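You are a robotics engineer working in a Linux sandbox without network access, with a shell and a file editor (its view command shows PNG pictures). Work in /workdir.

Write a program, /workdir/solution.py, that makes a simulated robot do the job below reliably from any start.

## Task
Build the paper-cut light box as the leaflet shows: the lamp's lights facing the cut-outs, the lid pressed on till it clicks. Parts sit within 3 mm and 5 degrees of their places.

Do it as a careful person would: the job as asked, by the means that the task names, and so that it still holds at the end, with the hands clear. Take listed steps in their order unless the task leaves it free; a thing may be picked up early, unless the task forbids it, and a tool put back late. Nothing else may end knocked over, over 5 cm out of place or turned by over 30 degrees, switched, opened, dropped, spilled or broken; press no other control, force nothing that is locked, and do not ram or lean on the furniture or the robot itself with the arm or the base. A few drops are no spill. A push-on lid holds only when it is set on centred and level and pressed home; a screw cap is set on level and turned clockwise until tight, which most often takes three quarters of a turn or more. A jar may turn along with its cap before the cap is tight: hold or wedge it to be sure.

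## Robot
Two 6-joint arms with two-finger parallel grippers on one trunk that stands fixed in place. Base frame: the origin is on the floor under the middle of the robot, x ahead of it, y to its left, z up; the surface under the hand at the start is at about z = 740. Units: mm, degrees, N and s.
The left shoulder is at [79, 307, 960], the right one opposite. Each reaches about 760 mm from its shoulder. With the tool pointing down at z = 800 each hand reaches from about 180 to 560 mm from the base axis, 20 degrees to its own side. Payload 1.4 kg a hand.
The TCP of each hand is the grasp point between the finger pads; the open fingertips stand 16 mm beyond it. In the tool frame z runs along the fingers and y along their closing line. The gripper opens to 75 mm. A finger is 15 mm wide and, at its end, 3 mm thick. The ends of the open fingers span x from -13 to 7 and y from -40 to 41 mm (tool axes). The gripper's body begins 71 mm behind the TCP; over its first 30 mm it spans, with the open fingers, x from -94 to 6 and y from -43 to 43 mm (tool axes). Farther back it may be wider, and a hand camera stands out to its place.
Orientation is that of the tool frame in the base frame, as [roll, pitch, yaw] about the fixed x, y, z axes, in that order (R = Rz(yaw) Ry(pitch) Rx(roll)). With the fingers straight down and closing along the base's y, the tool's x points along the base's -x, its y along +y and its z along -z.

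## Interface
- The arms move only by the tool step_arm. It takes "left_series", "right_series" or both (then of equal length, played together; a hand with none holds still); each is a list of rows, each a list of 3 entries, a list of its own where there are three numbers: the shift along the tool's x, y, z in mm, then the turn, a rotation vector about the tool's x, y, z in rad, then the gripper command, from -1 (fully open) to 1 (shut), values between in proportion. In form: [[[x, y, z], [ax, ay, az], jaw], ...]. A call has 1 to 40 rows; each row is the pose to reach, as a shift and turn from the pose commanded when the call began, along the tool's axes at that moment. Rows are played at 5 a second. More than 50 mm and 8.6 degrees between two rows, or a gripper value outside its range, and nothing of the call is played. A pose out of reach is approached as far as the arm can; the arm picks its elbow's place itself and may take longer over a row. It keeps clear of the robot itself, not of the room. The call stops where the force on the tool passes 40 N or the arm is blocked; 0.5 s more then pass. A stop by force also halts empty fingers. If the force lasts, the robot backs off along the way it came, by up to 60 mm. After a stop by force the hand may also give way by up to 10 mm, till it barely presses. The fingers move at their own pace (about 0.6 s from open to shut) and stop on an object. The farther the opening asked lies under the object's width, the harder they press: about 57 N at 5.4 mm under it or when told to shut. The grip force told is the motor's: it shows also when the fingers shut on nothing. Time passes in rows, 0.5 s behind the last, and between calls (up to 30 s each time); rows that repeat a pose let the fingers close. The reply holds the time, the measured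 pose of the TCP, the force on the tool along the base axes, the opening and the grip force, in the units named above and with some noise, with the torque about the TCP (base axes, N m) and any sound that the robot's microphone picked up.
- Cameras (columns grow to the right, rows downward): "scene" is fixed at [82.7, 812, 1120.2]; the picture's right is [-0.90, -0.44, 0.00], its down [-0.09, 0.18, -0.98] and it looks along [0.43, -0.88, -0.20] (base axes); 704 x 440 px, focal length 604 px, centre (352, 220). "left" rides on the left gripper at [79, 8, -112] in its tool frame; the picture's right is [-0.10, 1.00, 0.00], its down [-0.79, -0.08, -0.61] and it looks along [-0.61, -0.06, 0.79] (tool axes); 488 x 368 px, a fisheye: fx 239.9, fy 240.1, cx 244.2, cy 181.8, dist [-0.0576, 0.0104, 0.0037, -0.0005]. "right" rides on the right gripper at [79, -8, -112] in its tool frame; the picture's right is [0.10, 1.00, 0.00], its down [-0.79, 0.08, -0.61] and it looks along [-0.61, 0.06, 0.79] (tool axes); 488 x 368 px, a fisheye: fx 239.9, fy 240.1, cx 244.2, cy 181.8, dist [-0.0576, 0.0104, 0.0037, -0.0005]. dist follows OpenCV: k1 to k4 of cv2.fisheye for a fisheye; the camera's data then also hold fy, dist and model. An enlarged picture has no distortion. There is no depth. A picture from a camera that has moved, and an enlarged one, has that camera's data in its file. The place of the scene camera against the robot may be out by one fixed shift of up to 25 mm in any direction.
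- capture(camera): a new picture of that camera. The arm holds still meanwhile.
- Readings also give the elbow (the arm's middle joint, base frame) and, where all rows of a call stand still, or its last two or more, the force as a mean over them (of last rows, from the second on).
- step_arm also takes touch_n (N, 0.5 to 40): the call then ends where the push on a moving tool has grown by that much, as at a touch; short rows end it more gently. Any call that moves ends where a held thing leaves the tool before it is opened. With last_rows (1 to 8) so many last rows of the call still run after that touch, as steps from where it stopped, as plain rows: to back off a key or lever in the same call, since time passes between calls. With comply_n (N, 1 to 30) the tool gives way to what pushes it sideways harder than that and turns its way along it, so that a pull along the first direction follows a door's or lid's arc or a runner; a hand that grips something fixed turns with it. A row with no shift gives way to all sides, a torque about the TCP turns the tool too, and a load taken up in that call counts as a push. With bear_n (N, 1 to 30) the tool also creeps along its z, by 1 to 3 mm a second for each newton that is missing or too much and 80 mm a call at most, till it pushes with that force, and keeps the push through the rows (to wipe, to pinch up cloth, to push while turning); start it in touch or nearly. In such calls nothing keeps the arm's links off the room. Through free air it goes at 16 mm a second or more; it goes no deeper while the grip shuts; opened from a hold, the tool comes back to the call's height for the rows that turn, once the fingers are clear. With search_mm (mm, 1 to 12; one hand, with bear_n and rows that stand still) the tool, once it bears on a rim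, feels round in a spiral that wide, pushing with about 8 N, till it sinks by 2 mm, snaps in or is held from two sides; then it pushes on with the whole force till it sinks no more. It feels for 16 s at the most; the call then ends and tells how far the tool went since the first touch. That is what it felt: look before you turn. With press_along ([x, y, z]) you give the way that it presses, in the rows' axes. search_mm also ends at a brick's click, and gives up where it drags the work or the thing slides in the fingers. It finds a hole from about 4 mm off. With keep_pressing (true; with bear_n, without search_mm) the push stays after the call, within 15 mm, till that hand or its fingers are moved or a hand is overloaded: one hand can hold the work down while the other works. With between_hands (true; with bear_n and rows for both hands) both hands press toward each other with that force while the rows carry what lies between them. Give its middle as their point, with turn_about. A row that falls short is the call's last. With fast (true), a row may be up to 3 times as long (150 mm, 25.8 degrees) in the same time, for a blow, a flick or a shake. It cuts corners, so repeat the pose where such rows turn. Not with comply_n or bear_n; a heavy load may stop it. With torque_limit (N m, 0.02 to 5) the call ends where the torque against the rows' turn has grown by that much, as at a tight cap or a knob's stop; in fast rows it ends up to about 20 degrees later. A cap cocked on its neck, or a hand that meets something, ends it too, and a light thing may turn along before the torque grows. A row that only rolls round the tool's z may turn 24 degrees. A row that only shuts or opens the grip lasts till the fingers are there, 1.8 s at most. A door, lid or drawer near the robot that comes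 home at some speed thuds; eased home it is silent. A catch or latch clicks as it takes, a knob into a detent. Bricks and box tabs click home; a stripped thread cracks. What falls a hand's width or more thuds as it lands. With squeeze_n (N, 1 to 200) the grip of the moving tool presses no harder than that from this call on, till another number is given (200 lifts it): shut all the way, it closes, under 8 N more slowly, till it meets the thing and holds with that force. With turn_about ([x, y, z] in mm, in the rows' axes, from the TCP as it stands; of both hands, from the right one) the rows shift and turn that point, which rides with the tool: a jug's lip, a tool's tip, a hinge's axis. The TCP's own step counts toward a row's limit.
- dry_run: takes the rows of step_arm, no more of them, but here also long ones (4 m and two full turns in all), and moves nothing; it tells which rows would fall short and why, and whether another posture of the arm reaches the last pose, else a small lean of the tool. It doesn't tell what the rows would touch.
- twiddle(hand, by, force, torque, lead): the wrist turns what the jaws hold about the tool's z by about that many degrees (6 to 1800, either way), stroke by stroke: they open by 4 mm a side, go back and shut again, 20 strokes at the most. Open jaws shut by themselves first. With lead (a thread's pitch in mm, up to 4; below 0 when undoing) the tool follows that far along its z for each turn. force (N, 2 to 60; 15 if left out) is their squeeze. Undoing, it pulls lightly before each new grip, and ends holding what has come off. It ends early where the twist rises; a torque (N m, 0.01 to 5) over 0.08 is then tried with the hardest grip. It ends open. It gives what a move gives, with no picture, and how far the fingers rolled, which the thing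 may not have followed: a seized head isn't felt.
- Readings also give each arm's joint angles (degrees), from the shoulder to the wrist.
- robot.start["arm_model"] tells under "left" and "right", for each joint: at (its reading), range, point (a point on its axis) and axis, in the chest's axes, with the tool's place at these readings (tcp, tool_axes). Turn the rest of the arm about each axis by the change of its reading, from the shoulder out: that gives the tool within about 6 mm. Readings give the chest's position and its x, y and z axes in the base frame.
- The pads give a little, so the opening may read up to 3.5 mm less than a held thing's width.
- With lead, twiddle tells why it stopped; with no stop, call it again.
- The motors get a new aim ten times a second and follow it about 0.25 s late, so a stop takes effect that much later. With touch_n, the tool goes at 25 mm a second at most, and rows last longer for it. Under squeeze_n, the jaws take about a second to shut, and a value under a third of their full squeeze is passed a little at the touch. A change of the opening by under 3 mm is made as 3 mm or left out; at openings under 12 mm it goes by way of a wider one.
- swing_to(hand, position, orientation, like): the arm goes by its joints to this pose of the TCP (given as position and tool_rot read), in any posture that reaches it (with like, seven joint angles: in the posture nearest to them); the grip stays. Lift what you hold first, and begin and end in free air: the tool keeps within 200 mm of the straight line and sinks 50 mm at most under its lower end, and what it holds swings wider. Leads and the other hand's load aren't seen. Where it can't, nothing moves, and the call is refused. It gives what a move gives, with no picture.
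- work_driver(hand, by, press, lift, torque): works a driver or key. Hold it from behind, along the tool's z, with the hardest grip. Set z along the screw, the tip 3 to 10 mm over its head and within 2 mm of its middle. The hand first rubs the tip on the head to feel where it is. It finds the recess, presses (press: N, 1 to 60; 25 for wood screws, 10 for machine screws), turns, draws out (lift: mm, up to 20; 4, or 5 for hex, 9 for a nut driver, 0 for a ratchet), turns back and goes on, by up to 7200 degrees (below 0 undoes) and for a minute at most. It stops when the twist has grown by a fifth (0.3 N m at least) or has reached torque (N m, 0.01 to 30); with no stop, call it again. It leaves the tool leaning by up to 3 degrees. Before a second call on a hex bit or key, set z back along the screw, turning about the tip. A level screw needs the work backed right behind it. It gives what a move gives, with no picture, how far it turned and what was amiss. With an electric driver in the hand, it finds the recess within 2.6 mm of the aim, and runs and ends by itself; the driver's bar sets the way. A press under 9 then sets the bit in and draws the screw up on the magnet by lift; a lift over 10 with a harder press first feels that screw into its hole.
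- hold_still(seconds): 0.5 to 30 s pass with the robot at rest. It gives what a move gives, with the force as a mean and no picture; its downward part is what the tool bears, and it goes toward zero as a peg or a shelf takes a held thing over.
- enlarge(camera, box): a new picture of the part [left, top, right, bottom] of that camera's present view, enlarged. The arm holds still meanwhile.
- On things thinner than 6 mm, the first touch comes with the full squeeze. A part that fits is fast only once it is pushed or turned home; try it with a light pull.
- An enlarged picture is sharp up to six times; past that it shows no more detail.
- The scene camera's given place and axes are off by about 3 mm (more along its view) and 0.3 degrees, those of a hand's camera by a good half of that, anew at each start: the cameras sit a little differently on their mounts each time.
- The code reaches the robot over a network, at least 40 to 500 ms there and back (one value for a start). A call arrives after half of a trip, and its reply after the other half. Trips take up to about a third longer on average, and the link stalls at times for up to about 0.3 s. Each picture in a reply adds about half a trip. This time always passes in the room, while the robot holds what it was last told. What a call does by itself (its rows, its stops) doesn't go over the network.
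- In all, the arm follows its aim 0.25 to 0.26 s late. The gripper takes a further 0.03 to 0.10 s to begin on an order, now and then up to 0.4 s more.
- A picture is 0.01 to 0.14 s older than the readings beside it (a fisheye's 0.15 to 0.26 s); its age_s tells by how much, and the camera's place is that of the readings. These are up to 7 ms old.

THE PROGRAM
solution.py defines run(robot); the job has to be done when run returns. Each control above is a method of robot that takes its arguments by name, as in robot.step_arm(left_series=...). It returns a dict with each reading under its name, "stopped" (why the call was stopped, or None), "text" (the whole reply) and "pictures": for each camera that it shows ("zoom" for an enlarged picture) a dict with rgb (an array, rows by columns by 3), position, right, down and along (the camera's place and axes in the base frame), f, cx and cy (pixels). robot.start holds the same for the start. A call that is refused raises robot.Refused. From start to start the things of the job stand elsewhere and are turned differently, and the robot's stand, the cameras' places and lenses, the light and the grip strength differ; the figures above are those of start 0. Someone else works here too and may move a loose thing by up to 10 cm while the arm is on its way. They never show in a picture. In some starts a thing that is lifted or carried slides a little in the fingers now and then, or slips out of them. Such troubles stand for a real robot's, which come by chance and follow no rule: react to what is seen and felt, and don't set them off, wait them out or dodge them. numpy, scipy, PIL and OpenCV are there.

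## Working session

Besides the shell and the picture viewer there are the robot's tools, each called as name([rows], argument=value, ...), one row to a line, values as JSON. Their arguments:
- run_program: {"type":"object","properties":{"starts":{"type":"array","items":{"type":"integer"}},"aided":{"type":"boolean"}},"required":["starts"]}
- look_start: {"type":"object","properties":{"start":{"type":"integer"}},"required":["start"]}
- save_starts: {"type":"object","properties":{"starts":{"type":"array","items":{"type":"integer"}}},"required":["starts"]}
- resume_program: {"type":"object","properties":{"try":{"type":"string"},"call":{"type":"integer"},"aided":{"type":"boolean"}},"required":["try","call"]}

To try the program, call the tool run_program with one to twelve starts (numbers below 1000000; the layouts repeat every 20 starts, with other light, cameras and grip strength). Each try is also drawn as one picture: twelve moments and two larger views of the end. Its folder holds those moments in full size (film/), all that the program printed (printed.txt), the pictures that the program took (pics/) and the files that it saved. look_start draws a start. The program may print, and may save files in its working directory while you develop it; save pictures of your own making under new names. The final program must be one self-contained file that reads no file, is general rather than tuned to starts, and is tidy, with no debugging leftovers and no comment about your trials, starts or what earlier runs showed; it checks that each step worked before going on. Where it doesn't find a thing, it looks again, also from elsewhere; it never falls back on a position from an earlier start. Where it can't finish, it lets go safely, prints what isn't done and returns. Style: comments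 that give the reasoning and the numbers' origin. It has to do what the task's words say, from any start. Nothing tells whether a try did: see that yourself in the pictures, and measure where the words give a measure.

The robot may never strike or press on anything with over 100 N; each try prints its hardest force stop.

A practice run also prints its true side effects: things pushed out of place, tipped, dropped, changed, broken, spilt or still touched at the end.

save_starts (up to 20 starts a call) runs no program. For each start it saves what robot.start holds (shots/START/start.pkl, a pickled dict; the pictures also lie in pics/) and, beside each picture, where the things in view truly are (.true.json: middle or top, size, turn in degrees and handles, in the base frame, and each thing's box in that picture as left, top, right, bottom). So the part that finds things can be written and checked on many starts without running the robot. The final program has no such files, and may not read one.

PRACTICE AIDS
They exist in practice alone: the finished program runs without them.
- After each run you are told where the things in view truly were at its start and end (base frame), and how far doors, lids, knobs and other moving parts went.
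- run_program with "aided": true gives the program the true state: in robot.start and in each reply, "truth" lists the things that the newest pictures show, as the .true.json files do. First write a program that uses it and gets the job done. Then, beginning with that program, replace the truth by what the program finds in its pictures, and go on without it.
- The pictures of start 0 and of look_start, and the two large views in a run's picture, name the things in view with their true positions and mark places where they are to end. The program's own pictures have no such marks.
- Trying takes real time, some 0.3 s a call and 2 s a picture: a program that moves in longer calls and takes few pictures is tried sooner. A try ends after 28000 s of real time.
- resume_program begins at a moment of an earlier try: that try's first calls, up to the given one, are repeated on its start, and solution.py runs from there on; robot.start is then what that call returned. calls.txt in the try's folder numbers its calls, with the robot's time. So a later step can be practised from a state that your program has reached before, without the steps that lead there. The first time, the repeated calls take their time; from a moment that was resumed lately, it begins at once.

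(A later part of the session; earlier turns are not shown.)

View /tmp/a.png

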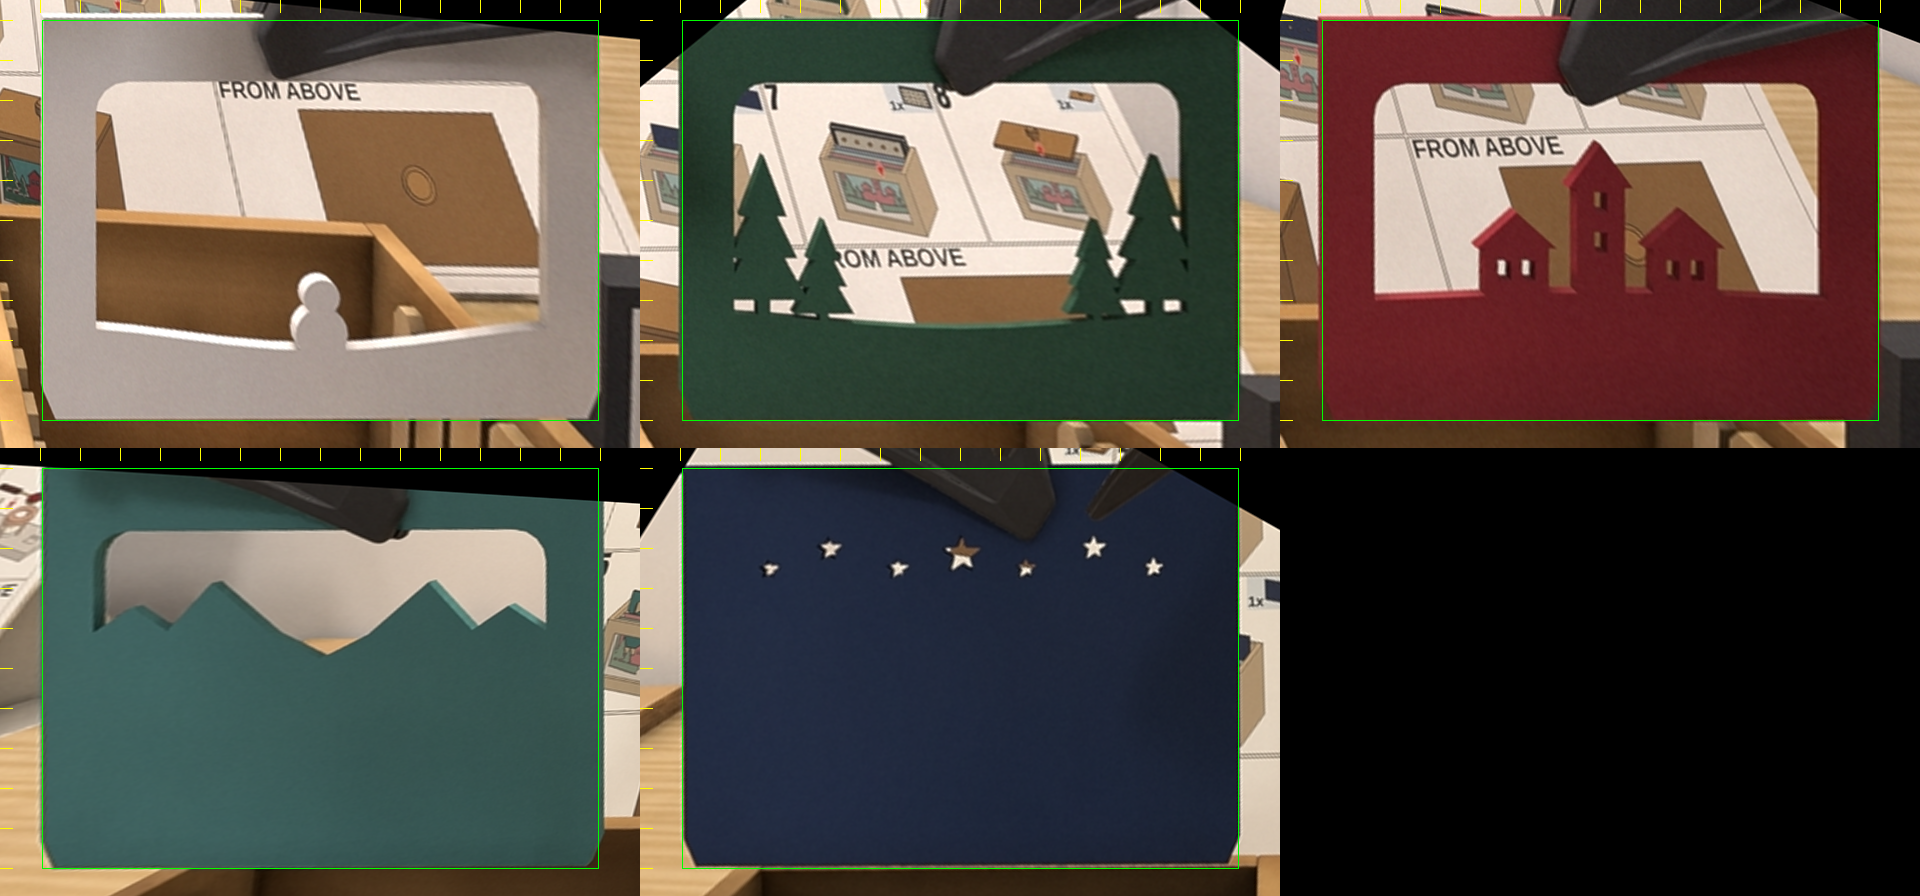

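```bash
cd /workdir && ls && wc -l src/*.py && cat src/a_geometry.py src/b_vision.py
```

```text
__pycache__
build.sh
dev.py
edit.py
kin.py
kin0.py
lib0.py
lightbox.py
mont.py
pics
poses6.pkl
runs
shots
solution.py
src
src_old1
src_old2
src_old3
start0
survey.py
t1.py
t10.py
t11.py
t12.py
t13.py
t14.py
t15.py
t16.py
t17.py
t18.py
t19.py
t2.py
t20.py
t21.py
t22.py
t23.py
t24.py
t25.py
t26.py
t27.py
t28.py
t29.py
t3.py
t30.py
t31.py
t4.py
t5.py
t6.py
t7.py
t8.py
t9.py
vis0.py
vis1.py
wrapper.py
  281 src/a_geometry.py
  275 src/b_vision.py
  219 src/c_arm.py
  230 src/d_world.py
  156 src/e_scene.py
   97 src/f_plan.py
  254 src/g_job.py
 1512 total
"""Builds the paper-cut light box: five cut-outs, the lamp panel, then the lid.

The slots catch a cut-out within 2.5 mm, while the arms are read up to some degrees wrong and
stick in their joints. So nothing is placed by the readings alone: the hand cameras fit the
edges of the kit's parts, one hand carries and the other watches, and each move is corrected
by what is seen. Units are mm and degrees. Unless said otherwise, poses are 4x4 matrices in
the board's frame: origin in the middle of the mat, x away from the robot, y left, z up.
"""
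import itertools

import cv2
import numpy as np
from numpy.linalg import inv, norm
from scipy.optimize import least_squares
from scipy.sparse.csgraph import dijkstra
from scipy.spatial.transform import Rotation


class Trouble(Exception):
    """A step did not work and could not be mended where it failed."""


class Dropped(Trouble):
    """The fingers have lost what they held."""


# ---------------------------------------------------------------------------------- geometry

def turn(axis, degrees):
    """Rotation matrices about axis 0, 1 or 2."""
    angle = np.radians(degrees)
    i, j = (axis + 1) % 3, (axis + 2) % 3
    R = np.zeros(np.shape(angle) + (3, 3))
    R[..., axis, axis] = 1
    R[..., i, i] = R[..., j, j] = np.cos(angle)
    R[..., j, i], R[..., i, j] = np.sin(angle), -np.sin(angle)
    return R


def pose(place=(0, 0, 0), R=np.eye(3)):
    place = np.asarray(place, float)
    T = np.zeros(np.broadcast_shapes(place.shape[:-1], R.shape[:-2]) + (4, 4))
    T[..., :3, :3], T[..., :3, 3], T[..., 3, 3] = R, place, 1
    return T


def twist(v):
    """The pose for a shift and a rotation vector (six numbers)."""
    v = np.array(v, float)
    return pose(v[..., :3], Rotation.from_rotvec(v[..., 3:], degrees=True).as_matrix())


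def gap(A, B):
    """The shift and rotation vector that lead from pose A to pose B, along A's axes."""
    D = inv(A) @ B
    spin = Rotation.from_matrix(D[..., :3, :3]).as_rotvec(degrees=True)
    return np.concatenate([D[..., :3, 3], spin], -1)


def spun(T, vectors):
    return vectors @ np.swapaxes(T[..., :3, :3], -1, -2)


def moved(T, points):
    return spun(T, np.asarray(points, float)) + T[..., None, :3, 3]


def raised(T, height):
    return pose(np.multiply.outer(height, [0, 0, 1])) @ T


def backed(T, distance):
    """A tool pose drawn back along the fingers."""
    return T @ pose([0, 0, -distance])


def swivelled(T, R):
    """Poses turned where they stand."""
    return pose(T[..., :3, 3], R @ T[..., :3, :3])


def unit(v):
    return v / np.maximum(norm(v, axis=-1, keepdims=True), 1e-9)


def grid(*axes):
    return np.stack(np.meshgrid(*axes, indexing='ij'), -1).reshape(-1, len(axes)).astype(float)


def span(reach, step):
    count = int(round(reach / step))
    return np.arange(-count, count + 1) * step


# ------------------------------------------------------------------------------ the kit's shapes
# All sizes are the kit's own, measured from enlarged pictures of its parts. Each part has its
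# origin in the middle of its underside and its long side along y.

def outline(corners):
    return list(zip(corners, corners[1:] + corners[:1]))


def level_outline(x, y, z):
    return outline([(-x, -y, z), (x, -y, z), (x, y, z), (-x, y, z)])


def uprights(xs, ys, low, high):
    return [((x, y, low), (x, y, high)) for x in xs for y in ys]


class Shape:
    """Edge points to match in pictures, blocks that hide them, a hull to keep clear of, and the
    thickness that lies between the fingers."""

    def __init__(self, edges, blocks, thickness=None, step=4):
        points, ways = [], []
        for a, b in np.array(edges, float):
            count = max(1, round(norm(b - a) / step))
            points += [a + (b - a) * (k + .5) / count for k in range(count)]
            ways += [unit(b - a)] * count
        self.points, self.ways = np.array(points), np.array(ways)
        self.blocks, self.thickness = np.array(blocks, float), thickness
        self.hull = np.array([self.blocks[:, 0].min(0), self.blocks[:, 1].max(0)])
        self.corners = grid(*self.hull.T)


MAT = (150, 350)                       # half sizes
HOLDERS = [(20, -225), (-90, 225), (-90, -225), (100, 225), (5, 225)]
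LAMP_HOLDER = (115, -225)
HOLDER_HEIGHT = 18
FRAME_MARK = (60, 0)                   # the frame's place on the mat; it stands loose there
RIM, RIB_TOP, FLOOR = 116, 108, 8      # heights in the frame
SLOTS = -35 + 13 * np.arange(5)        # x of the cut-outs' slots, from the window backward
LAMP_BAY = 33.3
LID_LIP, LID_PLATE, KNOB_MIDDLE, KNOB_TOP = 7, 13, 29.5, 38


def board_shape():
    edges = level_outline(*MAT, 0)
    blocks = [[(-MAT[0], -MAT[1], -8), (*MAT, 0)]]
    feet = [(x, y + dy, 1.4) for x, y in HOLDERS for dy in (-45, 45)]
    feet += [(LAMP_HOLDER[0], LAMP_HOLDER[1] + dy, 8.3) for dy in (-63, 63)]
    for (x, y, half_gap), side in itertools.product(feet, (-1, 1)):
        near, far = x + side * half_gap, x + side * (half_gap + 10)
        edges += uprights([far], (y - 6, y + 6), 0, HOLDER_HEIGHT - 2)
        edges += [((far, y - 6, 0), (far, y + 6, 0))]
        edges += [((near, y + dy, 0), (far, y + dy, 0)) for dy in (-6, 6)]
        blocks.append([(min(near, far), y - 6, 0), (max(near, far), y + 6, HOLDER_HEIGHT)])
    return Shape(edges, blocks, 22.8, step=6)          # it is taken by a pair of holder blocks


def frame_shape():
    edges = level_outline(48, 78, RIM) + level_outline(42, 70, RIM) + level_outline(48, 78, 0)
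    edges += uprights((-48, 48), (-78, 78), 0, RIM)
    for x in (-48, -42):               # the window, outside and inside
        edges += outline([(x, -59.7, 18), (x, 59.7, 18), (x, 59.7, 95), (x, -59.7, 95)])
    blocks = [[(42, -78, 0), (48, 78, RIM)], [(-48, -78, 0), (48, 78, FLOOR)],
              [(-48, -78, 0), (-42, 78, 18)], [(-48, -78, 95), (-42, 78, RIM)]]
    ribs = list(zip(np.r_[-42, SLOTS + 1.4], np.r_[SLOTS - 1.4, 25]))
    for side in (-1, 1):
        for x0, x1, y0, y1, top in [(-48, 48, 70, 78, RIM), (-48, -42, 59.7, 78, RIM)] + [
                (a, b, 65, 72, RIB_TOP - 4) for a, b in ribs]:
            low, high = sorted((side * y0, side * y1))
            blocks.append([(x0, low, 0), (x1, high, top)])
        edges += uprights(np.ravel(ribs)[1:], [side * 65], FLOOR, RIB_TOP - 4)
        for a, b in ribs[1:5]:         # the ribs' tops, chamfered by 2 mm
            edges += outline([(x, side * y, RIB_TOP) for x, y in
                              ((a + 2, 65), (b - 2, 65), (b - 2, 70), (a + 2, 70))])
    return Shape(edges, blocks)


def card_shape():
    """A cut-out: a plate whose lower corners are cut off by 3 x 7 mm."""
    rim = [(-66.5, 0), (66.5, 0), (69.5, 7), (69.5, 100), (-69.5, 100), (-69.5, 7)]
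    edges = [edge for x in (-1, 1) for edge in outline([(x, *corner) for corner in rim])]
    return Shape(edges, [[(-1, -66.5, 0), (1, 66.5, 100)], [(-1, -69.5, 7), (1, 69.5, 100)]], 2)


def lamp_shape():
    """A black box; its front bears a white sheet with fifteen round lights."""
    edges = level_outline(7.5, 69, 0) + level_outline(7.5, 69, 98)
    edges += uprights((-7.5, 7.5), (-69, 69), 0, 98)
    edges += outline([(-7.9, -60.5, 8.5), (-7.9, 60.5, 8.5), (-7.9, 60.5, 89.5), (-7.9, -60.5, 89.5)])
    for y, z in grid(span(48.2, 24.1), 49 + span(25.2, 25.2)):
        edges += outline(list([-7.9, y, z] + turn(0, np.arange(0, 360, 60)) @ [0, 0, 4]))
    return Shape(edges, [[(-7.5, -69, 0), (7.5, 69, 98)]], 15)


def lid_shape():
    edges = level_outline(48, 78, LID_PLATE) + level_outline(48, 78, LID_LIP)
    edges += uprights((-48, 48), (-78, 78), LID_LIP, LID_PLATE)
    return Shape(edges, [[(-48, -78, LID_LIP), (48, 78, LID_PLATE)],
                         [(-39, -67, 0), (39, 67, LID_LIP)],
                         [(-12, -12, LID_PLATE), (12, 12, KNOB_TOP)]], 24)


class Body:
    """A thing with a pose. A held or fitted part rides on its parent: a hand or the frame."""

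    def __init__(self, name, shape, place):
        self.name, self.shape, self.place, self.parent = name, shape, place, None

    @property
    def pose(self):
        return self.place if self.parent is None else self.parent.pose @ self.place

    def attach(self, parent):
        now = self.pose
        self.place, self.parent = now if parent is None else inv(parent.pose) @ now, parent


# -------------------------------------------------------------------------------- the arm's build
# Link lengths and joint ranges are those of robot.start["arm_model"]. The third of the seven
# joint readings is a constant, so q has six entries. side is +1 for left and -1 for right.

LOWEST = np.array([-148., -88, 24, -88, 2, -118])   # the elbow, straight at 14, stays bent
HIGHEST = np.array([173., 118, 175, 88, 178, 118])
UPPER_ARM, FOREARM, WRIST, HAND = 264, np.array([245, 0, 60.]), 74, np.array([44, 0, 166.3])
TOOL_AXES = np.array([[0, 0, 1], [0, 1, 0], [-1, 0, 0.]])
DOWN = np.diag([-1., 1, -1])           # the tool's axes with the fingers straight down


def chain(side, q):
    """The tool's pose in the base frame, and the places of the joints and the wrist's motor."""
    q = np.moveaxis(np.asarray(q, float), -1, 0)
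    R = turn(2, -side * q[0])
    joints = [np.array([60, 300 * side, 960]) + R @ [20, 0, 0]]
    for angle, link in ((q[1], [0, 0, UPPER_ARM]), (q[2] - 90, FOREARM), (q[3], [WRIST, 0, 0])):
        R = R @ turn(1, angle)
        joints.append(joints[-1] + R @ link)
    joints.append(joints[3] + R @ [0, 0, 45])
    R = R @ turn(2, side * (q[4] - 90)) @ turn(0, -side * q[5]) @ TOOL_AXES
    return pose(joints[3] + R @ HAND, R), np.stack(joints, -2)


def joints_for(side, T):
    """The elbow-up joint angles for a tool pose in the base frame; too far gives a straight arm."""
    R = T[..., :3, :3]
    x, y, z = np.moveaxis(T[..., :3, 3] - R @ HAND - [60, 300 * side, 960], -1, 0)
    heading = np.degrees(np.arctan2(y, x))
    R = turn(2, -heading) @ R @ TOOL_AXES.T
    swing = np.degrees(np.arcsin(np.clip(R[..., 1, 0], -1, 1)))
    pitch = np.arctan2(-R[..., 2, 0], R[..., 0, 0])
    R = turn(2, -swing) @ turn(1, -np.degrees(pitch)) @ R
    roll = np.degrees(np.arctan2(R[..., 2, 1], R[..., 1, 1]))
    out, up = np.hypot(x, y) - 20 - WRIST * np.cos(pitch), z + WRIST * np.sin(pitch)
    a, b = UPPER_ARM, norm(FOREARM)
    bend = np.arccos(np.clip((out ** 2 + up ** 2 - a * a - b * b) / (2 * a * b), -1, 1))
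    shoulder = np.arctan2(out, up) - np.arctan2(b * np.sin(bend), a + b * np.cos(bend))
    elbow = bend + np.arctan2(FOREARM[2], FOREARM[0])
    shoulder, elbow, pitch = np.degrees([shoulder, elbow, pitch])
    return np.stack([-side * heading, shoulder, elbow, pitch - shoulder - elbow + 90,
                     90 + side * swing, -side * roll], -1)


def leeway(q):
    """Degrees left to the nearest joint limit. Near full stretch the elbow's buy little reach."""
    return (np.minimum(q - LOWEST, HIGHEST - q) * [1, 1, .5, 1, 1, 1]).min(-1)


def gripper_balls(side, opening):
    """Balls (x, y, z, radius) in the tool's frame that fill the gripper and its camera."""
    # A finger is a triangle with its straight edge at x = 6.5: x, z, radius, half thickness.
    finger = [(.5, 10, 6.5, 2), (-1, 1, 7.5, 2), (-11, 0, 6.5, 2), (-2, -11, 8.5, 4),
              (-21, -11, 8, 4), (-4, -26, 10.5, 7), (-33, -22, 9, 6), (-47, -34, 10, 8),
              (-22, -36, 12, 9), (-6, -48, 12.5, 11), (-65, -45, 11, 10), (-85, -54, 11, 11),
              (-36, -54, 14, 12)]
    balls = [(x, way * (opening / 2 + half), z, radius)
             for x, z, radius, half in finger for way in (-1, 1)]
    wide = max(36, opening / 2 + 10)
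    balls += [(x, y, -84, 20) for x in (-78, -44, -10) for y in (-wide, 0, wide)]
    balls += [(-44, 0, z, 34) for z in (-115, -142)]
    balls += [(x, 5 * side, -124, 10) for x in (5, 25, 45, 65)] + [(88, 8 * side, -124, 21)]
    return np.array(balls, float)


def link_balls(joints):
    """Twelve balls that fill the upper arm, the forearm, the wrist and its motor."""
    along = np.array([.4, .6, .8, 1, 1.2, 1.4, 1.6, 1.8, 2, 2.5, 3, 4])
    blend = np.maximum(1 - abs(along[:, None] - np.arange(5)), 0)
    return blend @ joints, np.repeat([48, 42, 38], [6, 3, 3])


# ------------------------------------------------------------------------------------- vision

class Shot:
    """One picture of a hand camera, whole (fisheye) or enlarged (pinhole)."""

    def __init__(self, arm, picture):
        self.arm, self.rgb = arm, picture['rgb']
        self.dist = picture.get('dist') if picture.get('model') == 'fisheye' else None
        self.focal = np.array([picture['f'], picture.get('fy', picture['f'])])
        self.centre = np.array([picture['cx'], picture['cy']]) - .5
        self.zoom = picture['f'] / 240
        # Logarithms make an edge's strength the same under any brightness and colour cast.
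        light = np.log(cv2.GaussianBlur(self.rgb.astype(np.float32), (0, 0), .6) + 12)
        red, green, blue = cv2.split(light)
        self.tones = cv2.merge([(red + green + blue) / 3, 1.5 * (red - blue),
                                1.5 * (green - (red + blue) / 2)])
        self.maps = {}

    def pixels(self, points):
        """Where points given in the camera's frame appear."""
        flat, depth = points[..., :2], points[..., 2:]
        if self.dist is None:
            return flat / np.maximum(depth, 1e-3) * self.focal + self.centre
        off_axis = np.hypot(flat[..., :1], flat[..., 1:]) + 1e-9
        angle = np.arctan2(off_axis, depth)
        bend = np.polyval([*self.dist[::-1], 1], angle * angle)
        return flat * (angle * bend / off_axis) * self.focal + self.centre

    def project(self, points, camera=None):
        return self.pixels(moved(inv(self.arm.camera if camera is None else camera), points))

    def shows(self, pixels):
        height, width = self.rgb.shape[:2]
        u, v = pixels[..., 0], pixels[..., 1]
        inside = (u > 3) & (u < width - 4) & (v > 3) & (v < height - 4)
        if self.dist is not None:      # the fisheye's picture is a disc
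            inside &= np.hypot(u - self.centre[0], v - self.centre[1]) < .97 * self.focal[0]
        return inside

    def sample(self, pixels):
        where = pixels.astype(np.float32).reshape(len(pixels), -1, 2)
        found = cv2.remap(self.tones, where, None, cv2.INTER_CUBIC,
                          borderMode=cv2.BORDER_REPLICATE)
        return found.reshape(pixels.shape[:-1] + (3,))

    def traces(self, T, points, ways):
        """For edge points of a body at pose T: pixels, unit normals, and pixels per mm of edge."""
        to_camera = inv(self.arm.camera) @ T
        points = moved(to_camera, points)
        pixels = self.pixels(points)
        along = self.pixels(points + spun(to_camera, ways)) - pixels
        return pixels, unit(along)[..., ::-1] * [-1, 1], norm(along, axis=-1)

    def nearest_edge(self, pixels, normals, reach):
        """How far along each normal the likeliest edge lies, and a weight for its strength."""
        steps = np.arange(-np.ceil(reach) - 1, np.ceil(reach) + 1.01, .5)
        line = pixels[:, None] + steps[:, None] * normals[:, None]
        beside = 1.2 * normals[:, None, ::-1] * [-1, 1]
        profile = sum(self.sample(line + k * beside) for k in (-1, 0, 1)) / 3
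        slope = norm(profile[:, 2:] - profile[:, :-2], axis=-1)
        before, here, after, steps = slope[:, :-2], slope[:, 1:-1], slope[:, 2:], steps[2:-2]
        merit = np.minimum(here, .25) * np.exp(-(steps / reach) ** 2)
        merit *= (here >= before) & (here > after)
        best = np.arange(len(pixels)), merit.argmax(1)
        a, b, c = before[best], here[best], after[best]
        offset = steps[best[1]] + np.clip(.25 * (a - c) / np.minimum(a - 2 * b + c, -1e-6), -.5, .5)
        # Grain makes slopes of about 0.02 a pixel; a clear edge has 0.08 or more.
        return offset, np.clip((b - .02) / .06, 0, 1) * (merit[best] > 0)

    def edge_maps(self, blur):
        """Blurred edge strength above its surroundings, for twelve directions of the normal."""
        if blur not in self.maps:
            gx, gy = (cv2.Sobel(self.tones, -1, *order, scale=1 / 8) for order in ((1, 0), (0, 1)))
            straight, slanted = (gx * gx - gy * gy).sum(2), 2 * (gx * gy).sum(2)
            maps = []
            for angle in np.arange(12) * np.pi / 6:
                power = np.maximum(straight * np.cos(angle) + slanted * np.sin(angle), 0)
                near = cv2.GaussianBlur(np.minimum(np.sqrt(power) / .12, 1), (0, 0), blur)
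                maps.append(near - cv2.GaussianBlur(near, (0, 0), 4 * blur))
            self.maps[blur] = np.array(maps)
        return self.maps[blur]

    def rate(self, poses, points, ways, blur):
        """How well edge points fall on edges of their own direction, for many poses at once."""
        maps, scores = self.edge_maps(blur), []
        for batch in np.array_split(poses, 1 + len(poses) * len(points) // 100000):
            pixels, normals, scale = self.traces(batch, points, ways)
            seen = self.shows(pixels)
            u, v = np.moveaxis(np.where(seen[..., None], pixels + .5, 0).astype(int), -1, 0)
            way = np.rint(np.arctan2(normals[..., 1], normals[..., 0]) * 12 / np.pi).astype(int)
            scores.append((maps[way % 12, v, u] * seen * np.minimum(scale, 1.5)).sum(1))
        return np.concatenate(scores)


def behind_blocks(eye, points, blocks):
    rays = points - eye
    rays = np.where(abs(rays) < 1e-9, 1e-9, rays)[:, None]
    # The blocks are shrunk a little, so that they don't hide the edges that lie on them.
    a, b = (blocks[:, 0] + .25 - eye) / rays, (blocks[:, 1] - .25 - eye) / rays
    enter, leave = np.minimum(a, b).max(-1), np.maximum(a, b).min(-1)
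    return ((enter < leave) & (enter < 1) & (leave > 0)).any(1)


def behind_balls(eye, points, centres, radii):
    rays, centres = points - eye, centres - eye
    distance = norm(centres, axis=1)
    centres, radii, distance = (a[distance > radii] for a in (centres, radii, distance))
    along = unit(rays) @ centres.T
    nearest = np.clip(along, 0, norm(rays, axis=1)[:, None])
    return (distance ** 2 - 2 * nearest * along + nearest ** 2 < radii ** 2).any(1)


def peaks(scores, spots, apart, count):
    """The best spots, no two of them closer than apart (given for each coordinate)."""
    scores, best = scores.copy(), []
    while len(best) < count and np.isfinite(scores.max()):
        best.append(spots[scores.argmax()])
        scores[(abs(spots - best[-1]) <= apart).all(1)] = -np.inf
    return best


def sensitivity(T, points, pull):
    """How residuals with these gradients change with a twist of the pose T."""
    back = inv(T)
    pull = spun(back, pull)
    return np.c_[pull, np.radians(np.cross(moved(back, points), pull))]


class Fit:
    """Moves hands and parts till their edges lie on those of the pictures.

    slack gives, for each body that may move, how far its place is expected to be off (six
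    numbers along its own axes). All other bodies hold still and anchor the cameras.
    """

    def __init__(self, world, shots, slack):
        self.world, self.shots = world, shots
        self.slack = {body: np.array(sigma, float) for body, sigma in slack.items()}
        self.expected = self.state()

    def state(self):
        return {body: body.place for body in self.slack}

    def restore(self, state):
        for body, place in state.items():
            body.place = place

    def visible(self, shots):
        """For each shot and body, the edge points in view."""
        views = []
        for shot, body in itertools.product(shots, self.world.bodies):
            points = moved(body.pose, body.shape.points)
            index = np.flatnonzero(shot.shows(shot.project(points)))
            index = index[~self.world.hidden(shot.arm.camera[:3, 3], points[index])]
            if len(index):
                views.append((shot, body, body.shape.points[index], body.shape.ways[index]))
        return views

    @staticmethod
    def match(view, reach):
        shot, body, points, ways = view
        pixels, normals, scale = shot.traces(body.pose, points, ways)
        offset, strength = shot.nearest_edge(pixels, normals, reach * shot.zoom ** .6)
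        # Points that crowd into few pixels tell less than their number says.
        share = np.minimum(scale / shot.zoom, 1) * shot.shows(pixels)
        return pixels + offset[:, None] * normals, normals, offset, strength, share

    def descend(self, views, matches, reach):
        """One Gauss-Newton step; far matches count less (Cauchy weights)."""
        column = {body: slice(6 * k, 6 * k + 6) for k, body in enumerate(self.slack)}
        stiffness = np.concatenate([sigma ** -2 for sigma in self.slack.values()])
        matrix = np.diag(stiffness)
        force = -stiffness * np.concatenate([gap(self.expected[b], b.place) for b in self.slack])
        for (shot, body, points, _), (found, normals, _, strength, share) in zip(views, matches):
            points = moved(body.pose, points)
            probes = points + np.r_[np.zeros((1, 3)), .1 * np.eye(3)][:, None]
            misses = ((shot.project(probes) - found) * normals).sum(-1)
            miss, pull = misses[0], (misses[1:] - misses[0]).T / .1
            jacobian = np.zeros((len(points), len(force)))
            for mover, sign in ((body, 1), (body.parent, 1), (shot.arm, -1)):
                if mover in column:
                    jacobian[:, column[mover]] += sign * sensitivity(mover.pose, points, pull)
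            blur = shot.zoom ** .6
            weight = strength * share / (1 + (4 * miss / (reach * blur)) ** 2) / blur
            matrix += jacobian.T @ (jacobian * weight[:, None])
            force -= jacobian.T @ (weight * miss)
        step = np.linalg.solve(matrix, force)
        self.restore({body: body.place @ twist(step[column[body]]) for body in self.slack})

    def refine(self, reaches=(6, 4, 3, 2)):
        """Fits from the present poses. Returns how many edge points then agree, less a few
        for having strayed far."""
        views = self.visible(self.shots)
        for reach in reaches:
            matches = [self.match(view, reach) for view in views]
            for _ in range(2):
                self.descend(views, matches, reach)
        self.agree = dict.fromkeys(self.world.bodies, 0.)
        self.seen = dict.fromkeys(self.world.bodies, 0.)
        self.anchors = dict.fromkeys(self.world.arms, 0.)
        for view in views:
            shot, body = view[:2]
            _, _, offset, strength, share = self.match(view, 2)
            agree = (strength * share * np.exp(-(offset / shot.zoom ** .6) ** 2)).sum()
            self.agree[body] += agree
            self.seen[body] += share.sum()
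            self.anchors[shot.arm] += 0 if body.parent in self.world.arms else agree
        surprise = sum(norm(gap(self.expected[body], body.place) / sigma) ** 2
                       for body, sigma in self.slack.items())
        return sum(self.agree.values()) - min(surprise / 2, 10)

    def support(self, *bodies):
        """The share of these bodies' visible edges that the pictures confirm."""
        return sum(self.agree[b] for b in bodies) / max(sum(self.seen[b] for b in bodies), 15)

    def best_of(self, guesses, reaches=(5, 3, 2)):
        """Fits from the present places and from some changed ones; keeps what agrees best."""
        start, results = self.state(), []
        for guess in [{}, *guesses]:
            self.restore({**start, **guess})
            results.append((self.refine(reaches), self.state()))
        self.restore(max(results, key=lambda result: result[0])[1])
        self.refine((3, 2))

    def search_camera(self, shot, edges, origin, reach, step, count, blur):
        """Shifts the still parts' edges over a grid of twists about an origin, then fits the
        camera from the best few."""
        points = np.vstack([moved(body.pose, points) for body, points, _ in edges])
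        ways = np.vstack([spun(body.pose, ways) for body, _, ways in edges])
        every = 1 + len(points) // 250
        spots = grid(*map(span, reach, step))
        scores = shot.rate(origin @ twist(spots) @ inv(origin), points[::every], ways[::every], blur)
        best = twist(peaks(scores, spots, 2.1 * np.array(step), count))
        places = origin @ inv(best) @ inv(origin) @ shot.arm.place
        self.best_of([{shot.arm: place} for place in places], (3 * blur, 2 * blur, 3, 2))

    def sweep_table(self, shot):
        """Finds the kit anywhere within the arms' reach."""
        edges = []
        for body in self.world.bodies:
            index = ~self.world.hidden(shot.arm.camera[:3, 3], moved(body.pose, body.shape.points), [])
            edges.append((body, body.shape.points[index], body.shape.ways[index]))
        self.search_camera(shot, edges, pose(), (200, 200, 0, 0, 0, 12), (8, 8, 1, 1, 1, 3), 8, 3)

    def aim_camera(self, shot, degrees):
        """Finds by how much a camera is turned from where it is read."""
        edges = [view[1:] for view in self.visible([shot]) if view[1].parent is not shot.arm]
        if sum(len(points) for _, points, _ in edges) > 40:
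            self.search_camera(shot, edges, shot.arm.camera, [0] * 3 + [degrees] * 3,
                               (1, 1, 1, .7, .7, 1.4), 2 + int(degrees / 2), 2)

    def shift_camera(self, shot, body):
        """Finds by how much a camera is shifted against a body close before it."""
        edges = [view[1:] for view in self.visible([shot]) if view[1] is body]
        if edges:
            self.search_camera(shot, edges, body.pose, (12, 12, 12, 0, 0, 0), [1.5] * 6, 4, 2)

    def seek(self, body, reach, step, centre=np.eye(4), shots=None, movers=None):
        """Searches a body's pose on a grid of twists (half widths and steps) about a centre.

        movers are the bodies whose places may be to blame: the body itself, or its hand.
        """
        spots = grid(*map(span, reach, step))
        poses, scores = body.pose @ centre @ twist(spots) @ inv(centre), np.zeros(len(spots))
        for shot in shots or self.shots:
            eye = moved(inv(body.pose), [shot.arm.camera[:3, 3]])[0]
            index = np.flatnonzero(~behind_blocks(eye, body.shape.points, body.shape.blocks))
            index = index[::1 + len(index) // 100]
            scores += shot.rate(poses, body.shape.points[index], body.shape.ways[index], 2.5)
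        best = peaks(scores, spots, 1.5 * np.array(step), 3)
        changes = body.pose @ centre @ twist(best) @ inv(centre) @ inv(body.pose)
        self.best_of([{mover: mover.place @ inv(mover.pose) @ change @ mover.pose}
                      for mover in movers or [body] for change in changes])
```

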